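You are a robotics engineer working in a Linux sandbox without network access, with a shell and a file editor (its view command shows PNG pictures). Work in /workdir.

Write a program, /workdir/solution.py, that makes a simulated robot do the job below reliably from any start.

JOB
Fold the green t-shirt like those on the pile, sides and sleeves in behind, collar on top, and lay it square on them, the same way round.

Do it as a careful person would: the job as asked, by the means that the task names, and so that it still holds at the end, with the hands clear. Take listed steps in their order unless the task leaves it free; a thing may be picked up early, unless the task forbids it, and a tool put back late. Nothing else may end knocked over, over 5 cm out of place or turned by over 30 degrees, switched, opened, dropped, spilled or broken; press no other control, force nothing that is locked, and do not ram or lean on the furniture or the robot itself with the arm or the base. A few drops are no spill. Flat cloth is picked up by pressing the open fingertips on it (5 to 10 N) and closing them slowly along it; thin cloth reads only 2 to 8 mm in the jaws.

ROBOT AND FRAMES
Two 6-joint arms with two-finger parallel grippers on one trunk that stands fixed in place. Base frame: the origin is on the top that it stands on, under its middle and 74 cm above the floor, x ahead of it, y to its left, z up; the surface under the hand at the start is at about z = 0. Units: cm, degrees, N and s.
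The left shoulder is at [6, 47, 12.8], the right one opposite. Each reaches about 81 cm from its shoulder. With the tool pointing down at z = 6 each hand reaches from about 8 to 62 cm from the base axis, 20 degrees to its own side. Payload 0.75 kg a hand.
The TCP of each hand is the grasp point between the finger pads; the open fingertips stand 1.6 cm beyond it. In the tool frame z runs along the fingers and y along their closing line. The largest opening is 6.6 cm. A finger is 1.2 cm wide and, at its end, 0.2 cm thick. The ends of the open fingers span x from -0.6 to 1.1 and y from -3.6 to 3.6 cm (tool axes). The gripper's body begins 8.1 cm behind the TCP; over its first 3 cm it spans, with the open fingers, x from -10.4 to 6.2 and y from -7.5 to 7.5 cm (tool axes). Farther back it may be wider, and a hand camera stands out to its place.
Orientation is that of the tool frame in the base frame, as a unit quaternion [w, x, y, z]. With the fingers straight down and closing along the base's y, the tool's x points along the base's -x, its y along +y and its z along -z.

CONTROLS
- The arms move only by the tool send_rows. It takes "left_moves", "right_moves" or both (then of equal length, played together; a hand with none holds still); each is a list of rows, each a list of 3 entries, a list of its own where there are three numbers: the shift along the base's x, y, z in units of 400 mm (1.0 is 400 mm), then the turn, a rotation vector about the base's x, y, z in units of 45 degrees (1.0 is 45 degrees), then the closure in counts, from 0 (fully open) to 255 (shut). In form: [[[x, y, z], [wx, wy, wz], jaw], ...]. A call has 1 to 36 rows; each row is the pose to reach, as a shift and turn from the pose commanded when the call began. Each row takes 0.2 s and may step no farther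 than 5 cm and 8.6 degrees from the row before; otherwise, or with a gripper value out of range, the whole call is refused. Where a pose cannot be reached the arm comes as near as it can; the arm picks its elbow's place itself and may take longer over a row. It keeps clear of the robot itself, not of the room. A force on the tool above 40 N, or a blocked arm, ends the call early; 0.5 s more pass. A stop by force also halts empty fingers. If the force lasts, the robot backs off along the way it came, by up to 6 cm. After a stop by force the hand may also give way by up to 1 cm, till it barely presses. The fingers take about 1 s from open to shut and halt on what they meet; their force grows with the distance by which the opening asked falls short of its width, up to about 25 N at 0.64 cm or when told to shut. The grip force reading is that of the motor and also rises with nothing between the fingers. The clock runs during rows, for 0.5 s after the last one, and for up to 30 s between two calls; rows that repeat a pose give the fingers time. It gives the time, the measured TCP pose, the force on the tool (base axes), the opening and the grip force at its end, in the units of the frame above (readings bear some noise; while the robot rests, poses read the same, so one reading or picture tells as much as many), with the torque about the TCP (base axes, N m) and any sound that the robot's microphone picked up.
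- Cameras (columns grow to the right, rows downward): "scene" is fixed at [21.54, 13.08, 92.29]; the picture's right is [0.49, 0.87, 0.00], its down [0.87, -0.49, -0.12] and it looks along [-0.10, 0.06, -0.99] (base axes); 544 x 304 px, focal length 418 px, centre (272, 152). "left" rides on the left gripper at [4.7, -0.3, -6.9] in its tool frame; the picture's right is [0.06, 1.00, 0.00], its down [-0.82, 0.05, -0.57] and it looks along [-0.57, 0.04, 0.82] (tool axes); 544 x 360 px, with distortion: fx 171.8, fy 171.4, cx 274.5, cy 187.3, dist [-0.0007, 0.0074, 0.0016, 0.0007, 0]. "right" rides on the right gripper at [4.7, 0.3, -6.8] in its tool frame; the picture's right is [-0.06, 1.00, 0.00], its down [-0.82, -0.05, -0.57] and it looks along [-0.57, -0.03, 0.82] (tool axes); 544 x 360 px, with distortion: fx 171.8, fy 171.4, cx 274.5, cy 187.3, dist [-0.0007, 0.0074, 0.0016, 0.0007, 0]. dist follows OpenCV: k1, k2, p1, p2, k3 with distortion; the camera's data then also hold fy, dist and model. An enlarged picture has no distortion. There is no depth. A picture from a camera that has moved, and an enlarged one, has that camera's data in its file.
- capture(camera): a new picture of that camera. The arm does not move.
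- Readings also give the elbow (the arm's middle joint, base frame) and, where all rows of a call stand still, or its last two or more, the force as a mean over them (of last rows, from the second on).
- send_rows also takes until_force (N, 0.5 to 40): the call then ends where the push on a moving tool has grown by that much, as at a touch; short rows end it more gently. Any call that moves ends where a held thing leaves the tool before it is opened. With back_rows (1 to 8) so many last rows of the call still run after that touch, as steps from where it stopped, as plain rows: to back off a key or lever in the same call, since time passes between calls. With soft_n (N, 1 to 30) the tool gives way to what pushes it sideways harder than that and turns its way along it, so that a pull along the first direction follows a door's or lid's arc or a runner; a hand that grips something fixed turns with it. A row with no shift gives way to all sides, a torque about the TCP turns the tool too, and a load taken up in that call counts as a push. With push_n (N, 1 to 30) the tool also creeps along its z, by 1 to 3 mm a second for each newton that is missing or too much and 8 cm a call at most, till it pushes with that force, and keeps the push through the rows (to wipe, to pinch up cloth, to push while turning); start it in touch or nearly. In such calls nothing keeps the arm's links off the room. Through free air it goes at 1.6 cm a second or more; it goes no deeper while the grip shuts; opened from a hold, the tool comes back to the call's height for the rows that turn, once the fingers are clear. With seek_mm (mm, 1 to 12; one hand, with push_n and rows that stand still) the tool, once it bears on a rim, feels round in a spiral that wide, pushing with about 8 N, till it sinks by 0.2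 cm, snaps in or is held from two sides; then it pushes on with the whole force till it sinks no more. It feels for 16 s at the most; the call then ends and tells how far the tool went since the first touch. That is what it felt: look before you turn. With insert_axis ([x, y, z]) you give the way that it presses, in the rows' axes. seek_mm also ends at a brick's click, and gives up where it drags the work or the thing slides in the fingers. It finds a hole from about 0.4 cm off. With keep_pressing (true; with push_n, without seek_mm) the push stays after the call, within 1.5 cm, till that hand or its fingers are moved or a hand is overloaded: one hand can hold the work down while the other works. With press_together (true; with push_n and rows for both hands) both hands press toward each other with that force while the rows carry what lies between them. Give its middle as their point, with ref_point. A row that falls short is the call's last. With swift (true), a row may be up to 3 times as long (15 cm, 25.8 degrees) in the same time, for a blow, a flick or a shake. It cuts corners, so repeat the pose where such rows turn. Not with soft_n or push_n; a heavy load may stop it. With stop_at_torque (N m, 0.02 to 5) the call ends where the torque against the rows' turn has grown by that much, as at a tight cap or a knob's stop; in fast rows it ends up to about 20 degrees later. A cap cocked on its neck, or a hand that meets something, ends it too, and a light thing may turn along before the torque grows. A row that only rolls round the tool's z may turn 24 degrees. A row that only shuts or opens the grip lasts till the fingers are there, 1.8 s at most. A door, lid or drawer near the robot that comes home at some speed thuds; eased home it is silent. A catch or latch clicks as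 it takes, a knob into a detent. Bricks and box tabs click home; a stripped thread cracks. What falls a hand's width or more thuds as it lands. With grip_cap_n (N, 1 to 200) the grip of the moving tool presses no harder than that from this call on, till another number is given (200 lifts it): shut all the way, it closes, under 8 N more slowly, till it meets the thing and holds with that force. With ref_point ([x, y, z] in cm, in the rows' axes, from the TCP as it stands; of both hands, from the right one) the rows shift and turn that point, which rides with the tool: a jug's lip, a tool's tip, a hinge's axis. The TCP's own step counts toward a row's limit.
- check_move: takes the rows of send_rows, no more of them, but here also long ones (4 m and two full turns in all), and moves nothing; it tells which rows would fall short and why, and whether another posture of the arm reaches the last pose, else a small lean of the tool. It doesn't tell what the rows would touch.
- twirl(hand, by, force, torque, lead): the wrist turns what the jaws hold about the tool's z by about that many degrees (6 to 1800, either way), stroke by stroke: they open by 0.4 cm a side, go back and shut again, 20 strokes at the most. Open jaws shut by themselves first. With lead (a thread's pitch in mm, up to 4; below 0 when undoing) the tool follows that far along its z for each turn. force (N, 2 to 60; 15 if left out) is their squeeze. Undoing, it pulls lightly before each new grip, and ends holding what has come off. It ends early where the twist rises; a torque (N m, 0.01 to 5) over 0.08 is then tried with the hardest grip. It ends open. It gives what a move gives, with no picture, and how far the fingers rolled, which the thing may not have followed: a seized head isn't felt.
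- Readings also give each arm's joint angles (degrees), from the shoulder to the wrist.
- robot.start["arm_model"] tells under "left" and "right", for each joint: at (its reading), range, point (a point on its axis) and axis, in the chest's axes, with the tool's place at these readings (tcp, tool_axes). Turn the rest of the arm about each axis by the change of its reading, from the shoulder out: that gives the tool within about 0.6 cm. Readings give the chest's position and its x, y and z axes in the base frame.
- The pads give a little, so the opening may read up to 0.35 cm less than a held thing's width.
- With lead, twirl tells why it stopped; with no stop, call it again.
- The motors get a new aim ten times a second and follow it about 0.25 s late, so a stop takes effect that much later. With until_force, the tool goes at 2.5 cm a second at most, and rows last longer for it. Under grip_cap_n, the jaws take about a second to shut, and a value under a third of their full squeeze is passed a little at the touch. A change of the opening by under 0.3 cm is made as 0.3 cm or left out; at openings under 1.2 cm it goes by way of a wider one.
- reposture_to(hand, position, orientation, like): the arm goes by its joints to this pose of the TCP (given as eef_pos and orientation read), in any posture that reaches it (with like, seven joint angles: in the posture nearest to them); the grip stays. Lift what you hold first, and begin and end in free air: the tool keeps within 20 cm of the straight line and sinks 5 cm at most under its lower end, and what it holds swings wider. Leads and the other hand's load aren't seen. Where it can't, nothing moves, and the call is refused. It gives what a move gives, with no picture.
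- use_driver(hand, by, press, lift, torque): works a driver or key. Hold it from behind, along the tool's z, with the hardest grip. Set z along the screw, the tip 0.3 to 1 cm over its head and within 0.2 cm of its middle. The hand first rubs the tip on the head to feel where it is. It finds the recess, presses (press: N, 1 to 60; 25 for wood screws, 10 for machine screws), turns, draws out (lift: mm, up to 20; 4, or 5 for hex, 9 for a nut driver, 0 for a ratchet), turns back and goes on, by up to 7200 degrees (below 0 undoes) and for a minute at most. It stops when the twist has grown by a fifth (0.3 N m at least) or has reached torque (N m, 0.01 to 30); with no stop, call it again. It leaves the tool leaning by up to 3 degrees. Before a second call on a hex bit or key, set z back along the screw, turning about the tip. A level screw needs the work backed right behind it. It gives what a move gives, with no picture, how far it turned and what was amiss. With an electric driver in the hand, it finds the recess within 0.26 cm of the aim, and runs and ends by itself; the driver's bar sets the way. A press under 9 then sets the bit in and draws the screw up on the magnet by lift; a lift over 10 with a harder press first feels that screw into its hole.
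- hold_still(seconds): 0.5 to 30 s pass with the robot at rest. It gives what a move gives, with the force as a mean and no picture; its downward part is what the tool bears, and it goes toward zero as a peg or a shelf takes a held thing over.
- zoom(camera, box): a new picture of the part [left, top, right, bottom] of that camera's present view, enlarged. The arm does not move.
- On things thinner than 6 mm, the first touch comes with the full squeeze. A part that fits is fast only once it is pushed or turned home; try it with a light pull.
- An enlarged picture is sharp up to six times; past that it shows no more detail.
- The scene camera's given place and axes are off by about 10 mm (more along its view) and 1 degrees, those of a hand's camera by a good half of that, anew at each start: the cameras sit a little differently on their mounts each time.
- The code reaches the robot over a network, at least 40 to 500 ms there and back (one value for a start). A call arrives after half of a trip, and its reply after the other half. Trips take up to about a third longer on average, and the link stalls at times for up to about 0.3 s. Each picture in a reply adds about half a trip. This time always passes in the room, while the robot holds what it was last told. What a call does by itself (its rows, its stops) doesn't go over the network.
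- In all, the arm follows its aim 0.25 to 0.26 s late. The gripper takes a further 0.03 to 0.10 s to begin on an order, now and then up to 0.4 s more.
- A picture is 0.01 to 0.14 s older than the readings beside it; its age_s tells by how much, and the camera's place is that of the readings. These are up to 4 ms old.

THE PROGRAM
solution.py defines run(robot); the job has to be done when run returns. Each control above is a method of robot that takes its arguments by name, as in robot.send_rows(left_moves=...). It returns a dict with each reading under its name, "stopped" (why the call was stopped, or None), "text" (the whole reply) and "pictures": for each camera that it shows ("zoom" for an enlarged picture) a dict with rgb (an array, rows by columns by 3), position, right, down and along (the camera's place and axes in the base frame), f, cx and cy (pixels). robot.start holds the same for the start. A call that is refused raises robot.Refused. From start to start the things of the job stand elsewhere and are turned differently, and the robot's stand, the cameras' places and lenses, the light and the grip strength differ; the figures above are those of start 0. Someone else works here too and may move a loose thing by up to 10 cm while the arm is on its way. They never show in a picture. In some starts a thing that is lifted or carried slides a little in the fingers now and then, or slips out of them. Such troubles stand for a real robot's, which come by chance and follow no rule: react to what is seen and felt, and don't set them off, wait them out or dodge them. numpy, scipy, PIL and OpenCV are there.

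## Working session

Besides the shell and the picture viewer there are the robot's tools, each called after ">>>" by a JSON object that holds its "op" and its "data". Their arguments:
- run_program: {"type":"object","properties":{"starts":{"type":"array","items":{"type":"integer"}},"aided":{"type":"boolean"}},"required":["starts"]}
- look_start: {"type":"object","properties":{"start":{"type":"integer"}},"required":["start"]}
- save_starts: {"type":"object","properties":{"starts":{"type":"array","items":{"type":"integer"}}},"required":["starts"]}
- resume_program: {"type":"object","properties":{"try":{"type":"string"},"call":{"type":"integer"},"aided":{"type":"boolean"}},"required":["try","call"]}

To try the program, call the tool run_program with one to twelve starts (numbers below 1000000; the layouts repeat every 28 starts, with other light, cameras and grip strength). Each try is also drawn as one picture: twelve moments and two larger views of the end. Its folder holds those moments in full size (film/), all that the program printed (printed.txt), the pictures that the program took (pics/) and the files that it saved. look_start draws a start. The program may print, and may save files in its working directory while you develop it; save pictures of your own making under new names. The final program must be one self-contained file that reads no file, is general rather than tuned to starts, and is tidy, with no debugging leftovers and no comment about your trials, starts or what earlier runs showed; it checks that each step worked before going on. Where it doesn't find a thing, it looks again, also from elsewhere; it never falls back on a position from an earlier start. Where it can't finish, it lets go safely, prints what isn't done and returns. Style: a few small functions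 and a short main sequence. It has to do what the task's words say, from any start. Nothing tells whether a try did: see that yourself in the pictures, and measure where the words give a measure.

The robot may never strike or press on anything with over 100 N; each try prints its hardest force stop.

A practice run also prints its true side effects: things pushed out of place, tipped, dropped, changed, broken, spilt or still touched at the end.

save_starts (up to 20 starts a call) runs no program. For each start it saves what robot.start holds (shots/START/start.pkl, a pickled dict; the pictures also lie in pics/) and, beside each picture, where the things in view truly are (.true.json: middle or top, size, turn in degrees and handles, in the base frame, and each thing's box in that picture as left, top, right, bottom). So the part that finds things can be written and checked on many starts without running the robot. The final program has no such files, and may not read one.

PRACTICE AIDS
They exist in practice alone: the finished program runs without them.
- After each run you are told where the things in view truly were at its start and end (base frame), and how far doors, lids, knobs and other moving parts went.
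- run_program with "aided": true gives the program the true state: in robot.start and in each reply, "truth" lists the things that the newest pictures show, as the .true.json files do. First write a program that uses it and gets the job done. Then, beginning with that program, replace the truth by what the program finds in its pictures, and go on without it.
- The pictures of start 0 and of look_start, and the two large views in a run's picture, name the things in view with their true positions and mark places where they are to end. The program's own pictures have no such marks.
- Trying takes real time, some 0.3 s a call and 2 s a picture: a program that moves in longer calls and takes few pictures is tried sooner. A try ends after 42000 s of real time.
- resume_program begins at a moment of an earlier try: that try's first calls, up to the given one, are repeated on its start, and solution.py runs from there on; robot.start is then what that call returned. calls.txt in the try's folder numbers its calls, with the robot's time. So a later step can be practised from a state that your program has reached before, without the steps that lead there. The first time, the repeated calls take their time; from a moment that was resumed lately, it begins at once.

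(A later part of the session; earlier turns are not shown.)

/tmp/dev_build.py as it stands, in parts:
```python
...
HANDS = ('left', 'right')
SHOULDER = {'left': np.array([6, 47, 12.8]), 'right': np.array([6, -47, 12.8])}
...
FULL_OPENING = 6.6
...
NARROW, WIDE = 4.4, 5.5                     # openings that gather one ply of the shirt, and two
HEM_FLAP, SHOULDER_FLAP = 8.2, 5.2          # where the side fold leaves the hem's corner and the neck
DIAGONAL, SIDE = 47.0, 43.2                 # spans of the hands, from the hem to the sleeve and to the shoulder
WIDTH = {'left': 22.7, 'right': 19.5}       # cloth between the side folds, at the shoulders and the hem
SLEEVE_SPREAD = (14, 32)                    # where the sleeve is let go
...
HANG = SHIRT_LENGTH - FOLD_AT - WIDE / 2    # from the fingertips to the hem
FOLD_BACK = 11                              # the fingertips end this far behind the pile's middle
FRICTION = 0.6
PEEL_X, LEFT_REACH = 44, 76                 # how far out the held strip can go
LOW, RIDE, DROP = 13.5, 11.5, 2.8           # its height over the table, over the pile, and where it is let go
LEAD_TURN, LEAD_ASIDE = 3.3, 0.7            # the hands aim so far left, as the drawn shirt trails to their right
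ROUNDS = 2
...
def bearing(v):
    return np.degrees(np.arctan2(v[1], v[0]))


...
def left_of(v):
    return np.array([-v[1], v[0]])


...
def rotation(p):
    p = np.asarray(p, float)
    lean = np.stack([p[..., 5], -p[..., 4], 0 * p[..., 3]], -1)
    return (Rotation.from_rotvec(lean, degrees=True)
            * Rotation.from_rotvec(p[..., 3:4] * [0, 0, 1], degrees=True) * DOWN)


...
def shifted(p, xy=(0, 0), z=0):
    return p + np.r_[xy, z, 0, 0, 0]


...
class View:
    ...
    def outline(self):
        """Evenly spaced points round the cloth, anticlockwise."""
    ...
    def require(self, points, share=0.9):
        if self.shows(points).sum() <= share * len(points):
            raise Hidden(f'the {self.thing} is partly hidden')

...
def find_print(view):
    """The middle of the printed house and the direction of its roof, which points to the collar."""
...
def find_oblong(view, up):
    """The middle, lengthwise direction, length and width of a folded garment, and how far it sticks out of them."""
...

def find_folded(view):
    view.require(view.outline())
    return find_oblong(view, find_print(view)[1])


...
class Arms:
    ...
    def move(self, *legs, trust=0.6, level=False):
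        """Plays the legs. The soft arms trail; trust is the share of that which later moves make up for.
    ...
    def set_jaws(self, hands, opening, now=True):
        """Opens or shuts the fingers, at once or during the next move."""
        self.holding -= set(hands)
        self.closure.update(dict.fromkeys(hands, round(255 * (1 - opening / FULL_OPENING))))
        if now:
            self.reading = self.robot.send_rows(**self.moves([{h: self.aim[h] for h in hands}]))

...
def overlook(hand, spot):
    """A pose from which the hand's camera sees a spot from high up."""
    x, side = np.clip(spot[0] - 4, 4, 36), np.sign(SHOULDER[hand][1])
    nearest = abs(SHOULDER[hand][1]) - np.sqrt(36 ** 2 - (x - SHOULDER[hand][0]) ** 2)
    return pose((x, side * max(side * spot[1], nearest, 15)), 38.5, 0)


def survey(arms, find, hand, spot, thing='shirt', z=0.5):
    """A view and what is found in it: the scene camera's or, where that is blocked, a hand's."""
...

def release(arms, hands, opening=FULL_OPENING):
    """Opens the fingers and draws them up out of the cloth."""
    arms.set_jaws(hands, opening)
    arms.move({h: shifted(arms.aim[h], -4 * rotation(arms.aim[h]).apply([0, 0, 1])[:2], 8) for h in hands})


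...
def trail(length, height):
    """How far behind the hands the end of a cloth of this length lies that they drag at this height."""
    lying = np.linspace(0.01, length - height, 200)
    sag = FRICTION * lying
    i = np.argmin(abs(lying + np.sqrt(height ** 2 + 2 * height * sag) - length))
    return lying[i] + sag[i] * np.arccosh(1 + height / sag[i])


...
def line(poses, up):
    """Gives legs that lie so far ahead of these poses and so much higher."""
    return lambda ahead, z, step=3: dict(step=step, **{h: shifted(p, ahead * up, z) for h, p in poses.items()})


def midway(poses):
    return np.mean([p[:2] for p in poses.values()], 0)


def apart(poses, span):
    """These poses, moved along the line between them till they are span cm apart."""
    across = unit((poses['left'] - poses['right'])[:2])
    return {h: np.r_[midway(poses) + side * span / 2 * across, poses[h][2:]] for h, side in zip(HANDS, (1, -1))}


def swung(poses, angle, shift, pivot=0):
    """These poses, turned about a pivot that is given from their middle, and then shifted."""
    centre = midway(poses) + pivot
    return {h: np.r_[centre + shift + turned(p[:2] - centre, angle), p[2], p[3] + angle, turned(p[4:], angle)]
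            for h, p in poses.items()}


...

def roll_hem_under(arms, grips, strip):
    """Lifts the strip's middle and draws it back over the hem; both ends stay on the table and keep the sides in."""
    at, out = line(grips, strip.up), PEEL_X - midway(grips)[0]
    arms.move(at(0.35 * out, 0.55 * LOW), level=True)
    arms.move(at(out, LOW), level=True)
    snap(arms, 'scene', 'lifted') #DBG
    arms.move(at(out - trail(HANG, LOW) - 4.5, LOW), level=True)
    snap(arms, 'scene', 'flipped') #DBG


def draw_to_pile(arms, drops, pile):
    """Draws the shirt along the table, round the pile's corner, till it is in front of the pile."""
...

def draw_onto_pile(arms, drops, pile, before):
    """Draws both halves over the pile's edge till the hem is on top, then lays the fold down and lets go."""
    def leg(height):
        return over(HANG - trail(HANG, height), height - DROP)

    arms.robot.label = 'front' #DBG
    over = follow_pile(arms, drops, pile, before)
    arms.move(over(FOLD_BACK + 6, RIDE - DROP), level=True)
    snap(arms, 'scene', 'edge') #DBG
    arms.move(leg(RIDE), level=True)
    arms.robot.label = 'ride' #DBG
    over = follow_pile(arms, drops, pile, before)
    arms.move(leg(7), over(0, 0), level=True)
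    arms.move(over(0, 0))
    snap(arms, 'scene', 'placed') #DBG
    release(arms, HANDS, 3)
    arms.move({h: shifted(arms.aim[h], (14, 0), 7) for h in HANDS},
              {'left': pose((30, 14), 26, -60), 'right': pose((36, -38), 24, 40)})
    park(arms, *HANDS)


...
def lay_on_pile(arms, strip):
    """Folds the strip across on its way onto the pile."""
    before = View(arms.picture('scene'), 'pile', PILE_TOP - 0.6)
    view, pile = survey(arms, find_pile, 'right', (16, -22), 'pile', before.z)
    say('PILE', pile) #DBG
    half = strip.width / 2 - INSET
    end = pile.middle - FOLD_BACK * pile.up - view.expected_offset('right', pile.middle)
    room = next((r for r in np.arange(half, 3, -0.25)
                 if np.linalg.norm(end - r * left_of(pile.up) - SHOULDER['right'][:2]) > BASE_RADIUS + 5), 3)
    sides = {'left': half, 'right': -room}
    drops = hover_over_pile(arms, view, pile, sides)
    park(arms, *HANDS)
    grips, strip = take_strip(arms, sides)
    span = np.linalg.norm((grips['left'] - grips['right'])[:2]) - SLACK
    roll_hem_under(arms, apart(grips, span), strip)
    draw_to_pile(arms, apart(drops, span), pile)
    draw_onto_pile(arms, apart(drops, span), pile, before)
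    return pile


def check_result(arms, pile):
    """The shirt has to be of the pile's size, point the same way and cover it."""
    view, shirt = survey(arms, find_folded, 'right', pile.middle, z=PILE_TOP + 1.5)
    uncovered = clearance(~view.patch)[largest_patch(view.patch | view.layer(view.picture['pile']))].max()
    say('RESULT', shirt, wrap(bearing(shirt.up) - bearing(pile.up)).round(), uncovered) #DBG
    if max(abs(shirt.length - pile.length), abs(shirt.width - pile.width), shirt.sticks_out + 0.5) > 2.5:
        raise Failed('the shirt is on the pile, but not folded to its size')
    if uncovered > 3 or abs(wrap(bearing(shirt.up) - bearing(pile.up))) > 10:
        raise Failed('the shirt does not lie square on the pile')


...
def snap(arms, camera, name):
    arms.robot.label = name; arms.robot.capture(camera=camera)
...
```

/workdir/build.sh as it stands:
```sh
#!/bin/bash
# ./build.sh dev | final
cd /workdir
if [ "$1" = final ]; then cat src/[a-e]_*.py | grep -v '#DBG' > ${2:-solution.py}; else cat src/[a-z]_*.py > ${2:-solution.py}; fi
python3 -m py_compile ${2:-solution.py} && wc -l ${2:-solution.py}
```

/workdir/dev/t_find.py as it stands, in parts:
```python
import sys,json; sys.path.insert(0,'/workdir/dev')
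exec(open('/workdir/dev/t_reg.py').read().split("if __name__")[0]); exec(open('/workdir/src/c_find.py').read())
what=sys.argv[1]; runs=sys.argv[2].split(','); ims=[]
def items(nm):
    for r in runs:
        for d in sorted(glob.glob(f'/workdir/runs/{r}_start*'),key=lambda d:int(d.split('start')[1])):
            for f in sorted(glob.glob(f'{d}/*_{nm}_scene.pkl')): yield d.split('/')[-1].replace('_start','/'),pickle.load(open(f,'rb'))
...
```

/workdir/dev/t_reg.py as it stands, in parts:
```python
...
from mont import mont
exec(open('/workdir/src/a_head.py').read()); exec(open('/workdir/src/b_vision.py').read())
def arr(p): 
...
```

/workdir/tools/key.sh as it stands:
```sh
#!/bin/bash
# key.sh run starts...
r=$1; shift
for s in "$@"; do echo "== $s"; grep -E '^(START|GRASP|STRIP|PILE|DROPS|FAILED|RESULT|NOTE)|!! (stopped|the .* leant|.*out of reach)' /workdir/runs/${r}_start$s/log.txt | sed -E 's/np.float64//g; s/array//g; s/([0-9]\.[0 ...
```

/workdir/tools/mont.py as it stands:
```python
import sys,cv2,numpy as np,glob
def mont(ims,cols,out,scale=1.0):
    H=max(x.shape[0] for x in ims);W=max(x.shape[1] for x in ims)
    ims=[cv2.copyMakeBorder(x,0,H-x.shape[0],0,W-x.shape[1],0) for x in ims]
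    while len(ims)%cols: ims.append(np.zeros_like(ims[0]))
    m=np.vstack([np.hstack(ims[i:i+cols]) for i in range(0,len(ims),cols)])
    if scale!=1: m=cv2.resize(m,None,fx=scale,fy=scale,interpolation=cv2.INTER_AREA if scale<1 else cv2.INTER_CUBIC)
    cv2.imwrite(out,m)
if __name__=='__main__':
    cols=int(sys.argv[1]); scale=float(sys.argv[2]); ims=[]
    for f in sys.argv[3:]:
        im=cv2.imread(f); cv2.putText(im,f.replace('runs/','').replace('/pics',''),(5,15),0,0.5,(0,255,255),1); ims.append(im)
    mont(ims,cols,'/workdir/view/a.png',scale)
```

View /workdir/view/z020.png

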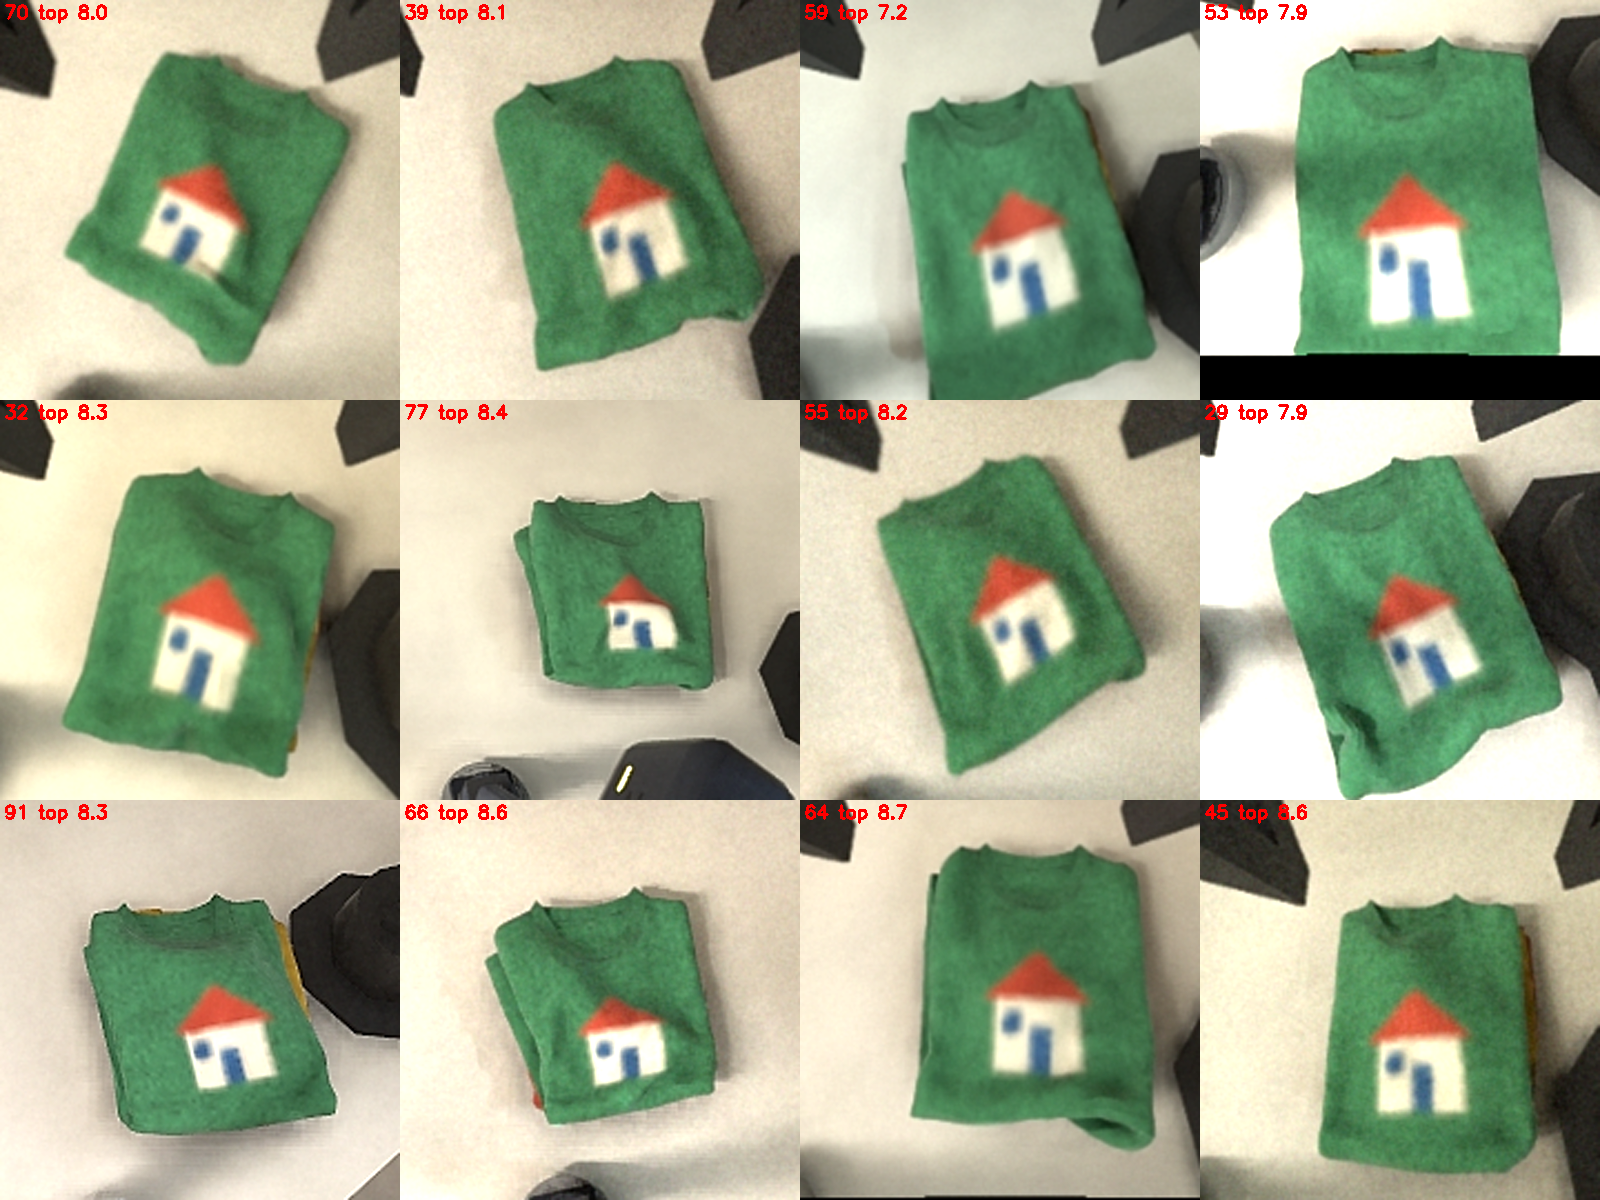

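```bash
cd /workdir; python3 - <<'E'
import re
def sub(f,a,b):
    s=open(f).read(); assert s.count(a)==1,(f,a,s.count(a)); open(f,'w').write(s.replace(a,b))
A,C,D,E='src/a_head.py','src/c_find.py','src/d_motion.py','src/e_steps.py'
sub(A,"HEM_FLAP, SHOULDER_FLAP = 8.2, 5.2 ","HEM_FLAP, SHOULDER_FLAP = 7.8, 5.2 ")
sub(A,"DIAGONAL, SIDE = 47.0,","DIAGONAL, SIDE = 47.2,")
sub(A,"{'left': 22.7, 'right': 19.5}","{'left': 23.1, 'right': 20.6}")
sub(A,"FOLD_BACK = 11    ","FOLD_BACK = 10.5  ")
sub(A,"PEEL_X, LEFT_REACH = 44, 76                 # how far out the held strip can go",
      "PEEL_X, LEFT_REACH = (43, 48.5), 77.5       # how far out the held strip goes\nCURL, CRAB = 2.5, 7                         # the hem is pushed so far, and slid so many degrees backward")
sub(A,"LEAD_TURN, LEAD_ASIDE = 3.3, 0.7 ","LEAD_TURN, LEAD_ASIDE = 1.8, 0.5 ")
s=open(E).read()
a=s.index("def roll_hem_under"); b=s.index("def draw_onto_pile")
s=s[:a]+'''def before_pile(drops, pile):
    """Poses on the line to the drop poses, as far in front of the pile as the left hand reaches."""
    for room in (5, 4, 3, 2):
        front = {h: shifted(p, (FOLD_BACK + pile.length / 2 + room) * pile.up, LOW - p[2]) for h, p in drops.items()}
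        if np.linalg.norm(front['left'][:2] - SHOULDER['left'][:2]) < LEFT_REACH:
            break
    return front


def curl_hem(arms, grips, strip, front):
    """Lifts the strip's middle, draws the hem up and goes back over it. Both ends stay down and keep the sides in."""
    at, stroke = line(grips, strip.up), trail(HANG, LOW) + CURL
    out = np.clip(midway(front)[0] + stroke, *PEEL_X) - midway(grips)[0]
    arms.move(at(0.35 * out, 0.55 * LOW), level=True)
    arms.move(at(out, LOW), level=True)
    snap(arms, 'scene', 'lifted') #DBG
    arms.move(at(out - stroke, LOW), level=True)
    snap(arms, 'scene', 'flipped') #DBG


def slide_to_pile(arms, strip, front, pile):
    """Slides the shirt sideways and turns it round the pile's corner; going collar first would undo the curl."""
    hand, corner = arms.aim['right'][:2], pile.width / 2 * left_of(pile.up)
    facing = min(bearing(midway(front) + corner - hand) + 90 + CRAB, 20)
    arms.move(swung(arms.aim, max(facing - bearing(strip.up), 0), 0, hand - midway(arms.aim)),
              swung(front, max(facing - bearing(pile.up), 0), 0, corner), level=True)
    snap(arms, 'scene', 'slid') #DBG
    arms.move(front, level=True)


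'''+s[b:]
open(E,'w').write(s)
sub(E,"""    roll_hem_under(arms, apart(grips, span), strip)
    draw_to_pile(arms, apart(drops, span), pile)
    draw_onto_pile(arms, apart(drops, span), pile, before)
""","""    grips, drops = apart(grips, span), apart(drops, span)
    front = before_pile(drops, pile)
    curl_hem(arms, grips, strip, front)
    slide_to_pile(arms, strip, front, pile)
    draw_onto_pile(arms, drops, pile, before)
""")
sub(E,"    release(arms, HANDS, 3)\n","    release(arms, HANDS, 3, back=8)\n")
sub(E,"survey(arms, find_folded, 'right'","survey(arms, lambda v: find_folded(v, pile), 'right'")
sub(D,'''def release(arms, hands, opening=FULL_OPENING):
    """Opens the fingers and draws them up out of the cloth."""
    arms.set_jaws(hands, opening)
    arms.move({h: shifted(arms.aim[h], -4 * rotation(arms.aim[h]).apply([0, 0, 1])[:2], 8) for h in hands})
''','''def release(arms, hands, opening=FULL_OPENING, back=4):
    """Opens the fingers and draws them out of the cloth, back along themselves and up."""
    arms.set_jaws(hands, opening)
    arms.move({h: shifted(arms.aim[h] - np.r_[rotation(arms.aim[h]).apply([0, 0, back]), 0, 0, 0], z=8.5 - back)
               for h in hands})
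''')
sub(D,"nearest, 15)), 38.5, 0)","nearest, 15)), 38.5, 0, np.clip(10 - 1.3 * spot[0], 0, 10), 180)")
sub(C,'''def find_folded(view):
    view.require(view.outline())
    return find_oblong(view, find_print(view)[1])
''','''def find_folded(view, pile):
    """The shirt on the pile; where it seems too small, a part of it may be hidden."""
    shirt = find_oblong(view, find_print(view)[1])
    view.require(view.outline(), 0.9 if shirt.length < pile.length - 1 or shirt.width < pile.width - 2.5 else 0.6)
    return shirt
''')
E
cat > src/y_variants.py <<'E'

VARIANTS = {}
E
./build.sh dev /tmp/dev_build.py; python3 - <<'E'
import importlib.util
spec=importlib.util.spec_from_file_location('s','/tmp/dev_build.py'); S=importlib.util.module_from_spec(spec); spec.loader.exec_module(S)
print([(h,round(S.trail(S.HANG,h),1)) for h in (12,13,13.5,14,15)])
E
cd dev; timeout 550 python3 dry.py 7,14,21,10,25,4 2>&1 | cut -c1-220
```

```text
1064 /tmp/dev_build.py
[(12, np.float64(11.3)), (13, np.float64(10.2)), (13.5, np.float64(9.6)), (14, np.float64(8.9)), (15, np.float64(7.6))]
Not done: the print on the shirt does not show
7 sim time 142 rows 438 calls 58 cpu 3.7
NOTE span 37.4
DROPS {'left': [14.7, -15.4, 6.9, -127.1, -24.5, -29.1], 'right': [7.7, -30.3, 6.9, 54.9, -19.9, 9.3]} {'left': 8.2, 'right': np.float64(-8.2)} 0.0
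NOTE push [-0.  0.  0.]
NOTE push [-0.  0.  0.]
FAILED the print on the shirt does not show
Not done: the print on the shirt does not show
14 sim time 142 rows 437 calls 59 cpu 3.7
NOTE span 37.4
DROPS {'left': [21.2, -8.0, 6.9, -130.8, -26.3, -27.4], 'right': [13.3, -22.4, 6.9, 51.2, -19.3, 10.6]} {'left': 8.2, 'right': np.float64(-8.2)} 0.0
NOTE push [-0. -0. -0.]
NOTE push [-0. -0. -0.]
FAILED the print on the shirt does not show
Not done: the print on the shirt does not show
21 sim time 139 rows 429 calls 57 cpu 3.6
NOTE span 37.4
DROPS {'left': [20.3, -14.4, 6.9, -115.5, -18.1, -33.4], 'right': [16.5, -30.3, 6.9, 66.5, -21.4, 5.1]} {'left': 8.2, 'right': np.float64(-8.2)} 0.0
NOTE push [-0. -0.  0.]
NOTE push [-0. -0.  0.]
FAILED the print on the shirt does not show
Not done: the print on the shirt does not show
10 sim time 137 rows 423 calls 55 cpu 3.5
NOTE span 37.4
DROPS {'left': [18.0, 0.6, 6.9, -107.8, -13.5, -35.5], 'right': [16.3, -15.7, 6.9, 74.2, -21.9, 2.2]} {'left': 8.2, 'right': np.float64(-8.2)} 0.0
NOTE push [0. 0. 0.]
NOTE push [0. 0. 0.]
FAILED the print on the shirt does not show
Not done: the print on the shirt does not show
25 sim time 143 rows 456 calls 55 cpu 3.7
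NOTE span 37.4
DROPS {'left': [-1.1, -15.3, 6.9, -106.4, -23.6, -36.2], 'right': [-2.4, -31.7, 6.9, 75.6, -22.2, 0.2]} {'left': 8.2, 'right': np.float64(-8.2)} 0.01
NOTE push [-0.  0.  0.]
NOTE push [-0.  0.  0.]
FAILED the print on the shirt does not show
Not done: the print on the shirt does not show
4 sim time 139 rows 431 calls 56 cpu 3.5
NOTE span 37.4
DROPS {'left': [11.1, -17.2, 6.9, -114.8, -17.7, -33.6], 'right': [7.5, -33.2, 6.9, 67.2, -21.5, 4.9]} {'left': 8.2, 'right': np.float64(-8.2)} 0.0
NOTE push [-0. -0.  0.]
NOTE push [-0. -0.  0.]
FAILED the print on the shirt does not show
```

```bash
cd /workdir; cat > src/y_variants.py <<'E'

STRONG = dict(CURL=4, CRAB=10, LOW=12.8)
VARIANTS = {105: STRONG, 83: STRONG, 92: STRONG, 119: STRONG, 60: STRONG, 54: STRONG}
E
./build.sh dev /tmp/dev_build.py; cd dev; timeout 500 python3 dry.py 105,83,92,119,60,54,67,51,73 2>&1 | grep -vE "^(NOTE|DROPS|FAILED|Not done)" | cut -c1-220; cd ..; ./build.sh dev; rm -rf src_021; cp -r src src_021
```

```text
1065 /tmp/dev_build.py
105 sim time 141 rows 432 calls 58 cpu 6.3
83 sim time 135 rows 420 calls 53 cpu 6.0
92 sim time 140 rows 431 calls 58 cpu 4.9
119 sim time 142 rows 438 calls 58 cpu 4.2
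60 sim time 139 rows 430 calls 56 cpu 4.3
54 sim time 140 rows 431 calls 58 cpu 5.5
Beginning anew: the sides are not folded in
Beginning anew: the sides are not folded in
67 sim time 167 rows 577 calls 57 cpu 3.6
51 sim time 137 rows 425 calls 55 cpu 4.0
73 sim time 137 rows 425 calls 55 cpu 4.3
1065 solution.py
```

>>> {"op": "run_program", "data": {"starts": [98,67,94,73,81,51,105,83,92,119,60,54], "aided": true}}

```text
start 98: the program ran to its end; ended at 199 s after 119 calls; force stops 0; side effects: none; picture: runs/021_start98/film.png
truly, at the start (base frame, cm): green t-shirt middle [23.1, 14.1, 2.6], its own corners (two of the hem, then the upper outer ends) [[23.2, 8.2, 0.6], [19.8, 12.4, 0.2], [26.6, 13.8, 0.1], [9.5, 19.4, 0.7]], the middle of its top edge [21.0, 19.3, 0.2], 20% lying open; folded yellow t-shirt middle [21.9, -15.9, 3.1], turned -119.0 degrees; folded red t-shirt middle [22.4, -16.6, 1.0], turned -122.0 degrees
truly, at the end (base frame, cm): green t-shirt middle [22.5, -21.2, 4.9], its own corners (two of the hem, then the upper outer ends) [[29.3, -17.8, 2.9], [18.3, -30.8, 0.2], [28.1, -21.3, 2.7], [25.7, -22.3, 2.7]], the middle of its top edge [32.5, -25.5, 0.3], 25% lying open; folded red t-shirt middle [22.4, -16.6, 1.0], turned -122.0 degrees
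Not done: the shirt is on the pile, but not folded to its size

start 67: the program ran to its end; ended at 148 s after 130 calls; force stops 0; side effects: none; picture: runs/021_start67/film.png
truly, at the start (base frame, cm): green t-shirt middle [18.7, 7.8, 2.6], its own corners (two of the hem, then the upper outer ends) [[19.4, 1.9, 0.6], [15.6, 5.7, 0.2], [22.2, 7.9, 0.1], [4.6, 11.7, 0.7]], the middle of its top edge [16.1, 12.7, 0.2], 20% lying open; folded yellow t-shirt middle [24.3, -25.6, 3.1], turned -74.0 degrees; folded red t-shirt middle [25.7, -25.4, 1.0], turned -77.0 degrees
truly, at the end (base frame, cm): green t-shirt middle [23.2, -26.0, 5.5], its own corners (two of the hem, then the upper outer ends) [[30.8, -17.9, 5.2], [27.6, -23.0, 5.1], [29.3, -22.4, 6.4], [28.6, -28.2, 4.9]], the middle of its top edge [36.4, -23.0, 4.2], 30% lying open; folded yellow t-shirt middle [24.3, -25.6, 3.1], turned -74.0 degrees; folded red t-shirt middle [25.7, -25.4, 1.0], turned -77.0 degrees

start 94: the program ran to its end; ended at 152 s after 96 calls; force stops 0; side effects: none; picture: runs/021_start94/film.png
truly, at the start (base frame, cm): green t-shirt middle [22.9, 14.1, 2.6], its own corners (two of the hem, then the upper outer ends) [[25.9, 8.9, 0.6], [20.9, 10.9, 0.2], [26.1, 15.5, 0.1], [8.5, 12.0, 0.7]], the middle of its top edge [18.6, 17.6, 0.2], 20% lying open
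truly, at the end (base frame, cm): green t-shirt middle [20.8, -9.8, 5.4], its own corners (two of the hem, then the upper outer ends) [[30.4, -7.6, 5.2], [27.3, -10.5, 5.0], [25.5, -8.1, 6.0], [26.6, -14.9, 5.2]], the middle of its top edge [33.4, -11.9, 4.3], 29% lying open; folded yellow t-shirt middle [22.0, -9.7, 3.1], turned -91.0 degrees

start 73: the program ran to its end; ended at 163 s after 98 calls; force stops 0; side effects: none; picture: runs/021_start73/film.png
truly, at the start (base frame, cm): green t-shirt middle [19.2, 15.3, 2.6], its own corners (two of the hem, then the upper outer ends) [[21.7, 9.9, 0.6], [16.9, 12.3, 0.2], [22.5, 16.4, 0.1], [4.6, 14.6, 0.7]], the middle of its top edge [15.2, 19.2, 0.2], 20% lying open; folded yellow t-shirt middle [18.6, -25.5, 3.1], turned -95.0 degrees; folded red t-shirt middle [19.5, -26.8, 1.0], turned -97.0 degrees
truly, at the end (base frame, cm): green t-shirt middle [18.0, -24.6, 5.4], its own corners (two of the hem, then the upper outer ends) [[28.4, -23.2, 5.2], [26.6, -27.4, 5.7], [23.6, -23.2, 5.7], [22.9, -29.7, 5.9]], the middle of its top edge [30.4, -24.1, 4.1], 29% lying open; folded yellow t-shirt middle [18.5, -25.5, 3.1], turned -95.0 degrees; folded red t-shirt middle [19.5, -26.8, 1.0], turned -97.0 degrees

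start 81: the program ran to its end; ended at 173 s after 138 calls; force stops 0; side effects: child tee is still touched; picture: runs/021_start81/film.png
truly, at the start (base frame, cm): green t-shirt middle [13.8, 14.1, 2.6], its own corners (two of the hem, then the upper outer ends) [[17.2, 9.3, 0.6], [12.1, 10.8, 0.2], [16.8, 15.8, 0.1], [-0.4, 10.8, 0.7]], the middle of its top edge [9.1, 17.2, 0.2], 21% lying open
truly, at the end (base frame, cm): green t-shirt middle [0.3, -23.5, 5.1], its own corners (two of the hem, then the upper outer ends) [[11.1, -19.6, 5.0], [8.9, -33.3, 5.1], [5.7, -23.8, 5.1], [4.9, -27.2, 4.7]], the middle of its top edge [13.2, -24.0, 4.3], 32% lying open
Not done: the shirt is on the pile, but not folded to its size

start 51: the program ran to its end; ended at 147 s after 104 calls; force stops 0; side effects: none; picture: runs/021_start51/film.png
truly, at the start (base frame, cm): green t-shirt middle [20.2, 9.8, 2.6], its own corners (two of the hem, then the upper outer ends) [[22.7, 4.4, 0.6], [17.9, 6.8, 0.2], [23.5, 10.9, 0.1], [5.6, 9.0, 0.7]], the middle of its top edge [16.1, 13.6, 0.2], 20% lying open; folded yellow t-shirt middle [21.0, -22.3, 3.1], turned -62.0 degrees; folded red t-shirt middle [22.3, -22.5, 1.0], turned -65.0 degrees
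truly, at the end (base frame, cm): green t-shirt middle [20.3, -23.5, 5.6], its own corners (two of the hem, then the upper outer ends) [[25.7, -16.2, 4.8], [25.1, -21.4, 5.3], [24.7, -17.7, 5.9], [27.2, -24.6, 5.0]], the middle of its top edge [32.3, -18.7, 2.5], 29% lying open; folded yellow t-shirt middle [19.8, -22.7, 3.1], turned -65.0 degrees; folded red t-shirt middle [22.0, -22.6, 1.0], turned -65.0 degrees

start 105: the program ran to its end; ended at 156 s after 101 calls; force stops 0; side effects: none; picture: runs/021_start105/film.png
truly, at the start (base frame, cm): green t-shirt middle [20.8, 18.2, 2.6], its own corners (two of the hem, then the upper outer ends) [[22.2, 12.4, 0.6], [18.0, 15.7, 0.2], [24.2, 18.6, 0.1], [6.3, 20.1, 0.7]], the middle of its top edge [17.5, 22.7, 0.2], 20% lying open; folded yellow t-shirt middle [22.9, -23.0, 3.1], turned -103.0 degrees; folded red t-shirt middle [23.6, -24.3, 1.0], turned -106.0 degrees
truly, at the end (base frame, cm): green t-shirt middle [21.4, -22.2, 5.3], its own corners (two of the hem, then the upper outer ends) [[31.3, -20.9, 5.0], [28.5, -28.0, 5.0], [27.4, -19.1, 5.5], [26.8, -27.1, 4.7]], the middle of its top edge [34.2, -25.0, 4.3], 29% lying open; folded yellow t-shirt middle [22.9, -23.0, 3.1], turned -103.0 degrees; folded red t-shirt middle [23.6, -24.3, 1.0], turned -106.0 degrees

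start 83: the program ran to its end; ended at 153 s after 99 calls; force stops 0; side effects: none; picture: runs/021_start83/film.png
truly, at the start (base frame, cm): green t-shirt middle [12.5, 18.4, 2.6], its own corners (two of the hem, then the upper outer ends) [[12.4, 12.4, 0.6], [9.2, 16.7, 0.2], [16.0, 18.0, 0.1], [-0.9, 24.2, 0.7]], the middle of its top edge [10.6, 23.6, 0.2], 20% lying open; folded yellow t-shirt middle [22.2, -13.9, 3.1], turned -70.0 degrees; folded red t-shirt middle [23.5, -13.8, 1.0], turned -72.0 degrees
truly, at the end (base frame, cm): green t-shirt middle [20.8, -14.3, 5.5], its own corners (two of the hem, then the upper outer ends) [[28.1, -6.9, 5.2], [29.8, -15.7, 6.0], [24.7, -8.2, 5.7], [25.8, -14.0, 5.7]], the middle of its top edge [32.8, -10.1, 4.3], 29% lying open; folded yellow t-shirt middle [22.2, -13.9, 3.1], turned -70.0 degrees; folded red t-shirt middle [23.5, -13.8, 1.0], turned -72.0 degrees

start 92: the program ran to its end; ended at 195 s after 115 calls; force stops 0; side effects: none; picture: runs/021_start92/film.png
truly, at the start (base frame, cm): green t-shirt middle [23.6, 18.2, 2.6], its own corners (two of the hem, then the upper outer ends) [[24.8, 12.4, 0.6], [20.7, 15.8, 0.2], [27.0, 18.6, 0.1], [9.2, 20.8, 0.7]], the middle of its top edge [20.5, 22.9, 0.2], 20% lying open; folded yellow t-shirt middle [20.5, -24.1, 3.1], turned -93.0 degrees; folded red t-shirt middle [21.4, -25.3, 1.0], turned -96.0 degrees
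truly, at the end (base frame, cm): green t-shirt middle [18.7, -23.1, 5.5], its own corners (two of the hem, then the upper outer ends) [[25.3, -24.8, 4.7], [26.3, -24.5, 4.5], [23.4, -21.3, 5.7], [22.6, -28.4, 5.0]], the middle of its top edge [33.9, -25.1, 3.8], 31% lying open; folded yellow t-shirt middle [20.5, -24.1, 3.1], turned -93.0 degrees; folded red t-shirt middle [21.4, -25.3, 1.0], turned -96.0 degrees

start 119: the program ran to its end; ended at 184 s after 100 calls; force stops 0; side effects: none; picture: runs/021_start119/film.png
truly, at the start (base frame, cm): green t-shirt middle [21.0, 11.6, 2.6], its own corners (two of the hem, then the upper outer ends) [[20.9, 5.6, 0.6], [17.7, 9.9, 0.2], [24.5, 11.2, 0.1], [7.6, 17.4, 0.7]], the middle of its top edge [19.1, 16.8, 0.2], 20% lying open; folded yellow t-shirt middle [14.2, -24.4, 3.1], turned -115.0 degrees; folded red t-shirt middle [14.7, -25.0, 1.0], turned -118.0 degrees
truly, at the end (base frame, cm): green t-shirt middle [12.8, -23.6, 5.3], its own corners (two of the hem, then the upper outer ends) [[23.2, -23.9, 5.1], [19.3, -29.5, 4.7], [19.9, -22.2, 6.3], [15.3, -29.8, 5.1]], the middle of its top edge [25.3, -29.1, 4.2], 30% lying open; folded yellow t-shirt middle [14.2, -24.4, 3.1], turned -115.0 degrees; folded red t-shirt middle [14.7, -25.0, 1.0], turned -118.0 degrees

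start 60: the program ran to its end; ended at 176 s after 116 calls; force stops 0; side effects: none; picture: runs/021_start60/film.png
truly, at the start (base frame, cm): green t-shirt middle [17.2, 16.9, 2.6], its own corners (two of the hem, then the upper outer ends) [[20.2, 11.7, 0.6], [15.2, 13.7, 0.2], [20.4, 18.3, 0.1], [2.8, 14.9, 0.7]], the middle of its top edge [12.9, 20.4, 0.2], 20% lying open; folded yellow t-shirt middle [14.2, -25.5, 3.1], turned -104.0 degrees; folded red t-shirt middle [15.0, -26.8, 1.0], turned -107.0 degrees
truly, at the end (base frame, cm): green t-shirt middle [13.1, -25.1, 5.4], its own corners (two of the hem, then the upper outer ends) [[23.2, -22.5, 4.9], [21.6, -29.7, 5.7], [18.0, -21.4, 6.0], [17.7, -31.3, 6.0]], the middle of its top edge [24.9, -30.3, 4.3], 29% lying open; folded yellow t-shirt middle [14.1, -25.5, 3.1], turned -105.0 degrees; folded red t-shirt middle [15.0, -26.8, 1.0], turned -107.0 degrees

start 54: the program ran to its end; ended at 178 s after 100 calls; force stops 0; side effects: none; picture: runs/021_start54/film.png
truly, at the start (base frame, cm): green t-shirt middle [18.4, 14.8, 2.6], its own corners (two of the hem, then the upper outer ends) [[19.0, 8.9, 0.6], [15.3, 12.8, 0.2], [21.9, 14.8, 0.1], [4.4, 19.0, 0.7]], the middle of its top edge [15.9, 19.8, 0.2], 21% lying open; folded yellow t-shirt middle [17.2, -23.2, 3.1], turned -106.0 degrees; folded red t-shirt middle [17.9, -24.4, 1.0], turned -109.0 degrees
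truly, at the end (base frame, cm): green t-shirt middle [17.0, -21.9, 5.6], its own corners (two of the hem, then the upper outer ends) [[26.7, -21.7, 5.1], [23.9, -24.6, 5.0], [22.9, -17.7, 5.5], [21.2, -28.2, 6.2]], the middle of its top edge [29.2, -23.7, 4.3], 27% lying open; folded yellow t-shirt middle [17.2, -23.2, 3.1], turned -106.0 degrees; folded red t-shirt middle [17.9, -24.4, 1.0], turned -109.0 degrees
```

```bash
cd /workdir; R=""; for s in 98 67 94 73 81 51 105 83 92 119 60 54; do R="$R runs/021_start$s"; done; echo $R > /tmp/R021; K=8 python3 dev/t_end.py view/e021.png 4 end $R 2>&1 | tail -30; tools/key.sh 021 98 67 94 73 81 51 105 83 92 119 60 54 | grep -vE "PILE|START|DROPS|span" | sed -E 's/\(\[[^]]*\], /(/g; s/middle=.*length/length/' | cut -c1-130
```

```text
021/98 end corners [[-6.9, 1.3], [-2.0, -16.6], [14.7, -9.2], [12.2, 9.4]] neck [13.9 -3.3] top 9.3 pile moved [0. 0.] 0.0
021/67 end corners [[10.4, 10.2], [-12.1, 9.7], [-11.3, -10.6], [10.3, -12.7]] neck [12.3 -0.8] top 8.2 pile moved [0. 0.] 0.0
021/94 end corners [[-11.8, 9.8], [-12.6, -8.6], [8.4, -11.9], [11.7, 9.2]] neck [11.4 -2. ] top 8.2 pile moved [0. 0.] 0.0
021/73 end corners [[-12.0, 10.0], [-11.4, -9.5], [10.1, -10.5], [9.7, 12.5]] neck [11.7  2.4] top 7.8 pile moved [-0.1  0. ] 0.0
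   (no truth for pile)
021/81 end corners [[-11.6, 12.5], [-12.8, -10.2], [7.5, -12.6], [9.5, 12.1]] neck [10.5  0.9] top 7.6 pile moved [0. 0.] 0.0
021/51 end corners [[11.8, 9.4], [-11.1, 8.7], [-10.2, -10.3], [13.1, -12.2]] neck [13.  -1.7] top 8.3 pile moved [-1.2 -0.4] -3.0
021/105 end corners [[-12.9, 9.5], [-12.8, -9.0], [10.7, -10.5], [9.5, 12.1]] neck [11.5  0.6] top 7.8 pile moved [0. 0.] 0.0
021/83 end corners [[9.6, 11.0], [-12.4, 9.8], [-11.6, -10.0], [11.1, -10.7]] neck [11.3 -0.1] top 7.8 pile moved [0. 0.] 0.0
021/92 end corners [[-11.4, 10.7], [-12.3, -10.3], [10.7, -10.1], [11.3, 10.4]] neck [13.4 -0.3] top 8.2 pile moved [0. 0.] 0.0
021/119 end corners [[-12.0, 10.3], [-13.0, -8.8], [11.1, -10.8], [10.4, 10.5]] neck [12.   0.4] top 7.6 pile moved [0. 0.] 0.0
021/60 end corners [[-12.5, 9.1], [-12.3, -8.1], [10.5, -11.2], [10.7, 10.1]] neck [11.7 -1.8] top 7.9 pile moved [-0.1  0. ] -1.0
021/54 end corners [[-12.0, 10.0], [-10.1, -9.0], [11.8, -8.4], [10.7, 11.8]] neck [11.7  2.8] top 8.5 pile moved [0. 0.] 0.0
== 98
GRASP {'left': ([0.0, -0.2, 0.2], 0.64)}
GRASP {'right': ([0.3, 0.5, 0.6], 0.51)}
GRASP {'left': ([0.1, 0.1, 0.2], 0.53)}
STRIP Oblong(length=(47.19), width=(21.09), sticks_out=(0.45))
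GRASP {'left': ([-0.0, -0.3, 0.4], 0.66), 'right': ([0.5, 0.1, -0.1], 0.44)}
GRASP {'left': ([0.1, -0.4, 0.4], 0.75), 'right': ([0.4, 0.1, -0.1], 0.68)}
NOTE push [-0. 0. 0.1]
NOTE push [ 5. -9. 14.]
RESULT Oblong(length=(26.16), width=(14.55), sticks_out=(3.55)) 72.0 15.53
FAILED the shirt is on the pile, but not folded to its size
== 67
GRASP {'left': ([-0.1, -0.2, 0.3], 0.49)}
GRASP {'right': ([0.4, 0.1, -0.3], 0.42)}
GRASP {'left': ([0.0, -0.1, 0.3], 0.34)}
STRIP Oblong(length=(47.21), width=(20.29), sticks_out=(0.70))
GRASP {'left': ([0.2, -0.2, 0.3], 0.61), 'right': ([-0.1, 0.3, -0.3], 0.53)}
NOTE push [-0. -0. 0.]
NOTE push [-0. 0. -0.]
RESULT Oblong(length=(24.88), width=(21.27), sticks_out=(0.65)) -0.0 0.89
== 94
GRASP {'left': ([0.1, -0.2, 0.4], 0.6)}
GRASP {'right': ([-0.0, 0.5, 0.2], 0.34)}
GRASP {'left': ([0.3, -0.2, 0.2], 0.34)}
STRIP Oblong(length=(49.31), width=(19.90), sticks_out=(0.34))
GRASP {'left': ([0.0, -0.2, 0.1], 0.6), 'right': ([-0.1, 0.3, 0.5], 0.62)}
NOTE push [ 0. -0. -0.1]
NOTE push [-0. 0. 0.2]
RESULT Oblong(length=(25.09), width=(21.44), sticks_out=(0.64)) -0.0 0.0
== 73
GRASP {'left': ([-0.0, -0.2, 0.4], 0.37)}
GRASP {'right': ([-0.2, 0.6, -0.1], 0.34)}
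GRASP {'left': ([0.2, -0.2, 0.3], 0.34)}
STRIP Oblong(length=(47.31), width=(19.54), sticks_out=(0.34))
GRASP {'left': ([0.2, -0.2, 0.4], 0.53), 'right': ([-0.1, 0.6, 0.5], 0.62)}
NOTE push [-0. 0. -0.1]
NOTE push [-0. 0. 0.]
RESULT Oblong(length=(24.04), width=(21.03), sticks_out=(0.71)) 2.0 0.0
== 81
GRASP {'left': ([0.1, -0.2, 0.6], 0.35)}
GRASP {'right': ([0.4, 0.1, -0.4], 0.45)}
GRASP {'left': ([0.1, -0.3, 0.4], 0.32)}
STRIP Oblong(length=(48.20), width=(21.54), sticks_out=(0.28))
GRASP {'left': ([0.2, -0.2, 0.5], 0.73), 'right': ([-0.3, 0.3, -0.0], 0.73)}
NOTE push [ 0. -0. 0.]
NOTE push [-0. 0. 0.1]
RESULT Oblong(length=(25.29), width=(24.10), sticks_out=(0.84)) -4.0 0.0
FAILED the shirt is on the pile, but not folded to its size
== 51
GRASP {'left': ([-0.0, -0.0, 0.1], 0.36)}
GRASP {'right': ([-0.2, 0.4, 0.1], 0.4)}
GRASP {'left': ([0.1, -0.0, 0.2], 0.4)}
STRIP Oblong(length=(47.86), width=(19.72), sticks_out=(1.73))
GRASP {'left': ([0.1, -0.2, 0.2], 0.68), 'right': ([0.1, 0.2, 0.2], 0.6)}
NOTE push [0. 0. 0.]
NOTE push [-0. 0. 0.]
RESULT Oblong(length=(24.53), width=(20.80), sticks_out=(0.48)) -3.0 1.89
== 105
GRASP {'left': ([0.1, -0.1, 0.1], 0.51)}
GRASP {'right': ([-0.1, 0.6, 0.1], 0.51)}
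GRASP {'left': ([0.2, -0.0, 0.1], 0.43)}
STRIP Oblong(length=(47.10), width=(19.44), sticks_out=(0.96))
GRASP {'left': ([0.0, -0.3, 0.1], 0.62), 'right': ([-0.3, 0.3, 0.5], 0.59)}
NOTE push [ 0. -0. -0.1]
NOTE push [-0. 0. 0.1]
RESULT Oblong(length=(25.25), width=(21.27), sticks_out=(1.26)) 3.0 0.0
== 83
GRASP {'left': ([0.0, -0.2, 0.3], 0.44)}
GRASP {'right': ([-0.2, 0.6, 0.3], 0.37)}
GRASP {'left': ([0.1, -0.1, 0.3], 0.34)}
STRIP Oblong(length=(46.33), width=(19.01), sticks_out=(1.35))
GRASP {'left': ([0.1, -0.1, 0.2], 0.58), 'right': ([0.1, 0.3, 0.3], 0.75)}
NOTE push [ 0. 0. -0.]
NOTE push [-0. -0. -0.1]
RESULT Oblong(length=(24.24), width=(20.05), sticks_out=(0.73)) 0.0 0.0
== 92
GRASP {'left': ([0.2, -0.0, 0.1], 0.42)}
GRASP {'right': ([0.5, 0.2, 0.1], 0.33)}
GRASP {'left': ([0.0, -0.1, 0.1], 0.4)}
STRIP Oblong(length=(48.19), width=(20.30), sticks_out=(0.66))
GRASP {'left': ([0.3, -0.1, 0.0], 0.44), 'right': ([0.3, 0.2, -0.4], 0.68)}
GRASP {'left': ([0.4, -0.1, 0.1], 0.48), 'right': ([0.0, 0.4, -0.4], 0.68)}
NOTE push [-0. -0. 0.]
NOTE push [-0. 0. 0.1]
RESULT Oblong(length=(25.94), width=(21.23), sticks_out=(0.42)) 0.0 0.0
== 119
GRASP {'left': ([0.0, -0.3, 0.1], 0.36)}
GRASP {'right': ([0.2, 0.3, 0.1], 0.44)}
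GRASP {'left': ([0.2, -0.0, 0.1], 0.44)}
STRIP Oblong(length=(48.68), width=(19.64), sticks_out=(0.25))
GRASP {'left': ([0.2, -0.2, 0.1], 0.6), 'right': ([-0.1, 0.4, 0.6], 0.76)}
NOTE push [ 0. -0. -0.]
NOTE push [-0. 0. 0.1]
RESULT Oblong(length=(25.54), width=(21.26), sticks_out=(0.56)) -1.0 0.0
== 60
GRASP {'left': ([-0.1, 0.1, 0.3], 0.38)}
GRASP {'right': ([-0.3, 0.3, 0.3], 0.29)}
GRASP {'left': ([0.3, -0.2, 0.3], 0.32)}
STRIP Oblong(length=(47.21), width=(19.06), sticks_out=(1.09))
GRASP {'left': ([0.0, -0.3, 0.5], 0.61), 'right': ([0.0, 0.3, 0.6], 0.42)}
GRASP {'left': ([0.2, -0.1, 0.5], 0.73), 'right': ([-0.2, 0.4, 0.5], 0.59)}
NOTE push [-0. 0. 0.]
NOTE push [-0.1 0.1 -0. ]
RESULT Oblong(length=(24.67), width=(20.64), sticks_out=(1.09)) -1.0 0.0
== 54
GRASP {'left': ([-0.1, -0.7, 0.6], 0.43)}
GRASP {'right': ([0.1, 0.4, 0.1], 0.35)}
GRASP {'left': ([-0.1, -0.2, 0.3], 0.31)}
STRIP Oblong(length=(48.81), width=(19.54), sticks_out=(1.31))
GRASP {'left': ([0.2, -0.2, 0.4], 0.59), 'right': ([-0.0, 0.3, 1.1], 0.55)}
NOTE push [ 0. -0. 0.]
NOTE push [0. 0. 0.1]
RESULT Oblong(length=(24.77), width=(19.76), sticks_out=(1.12)) 7.0 2.44
```

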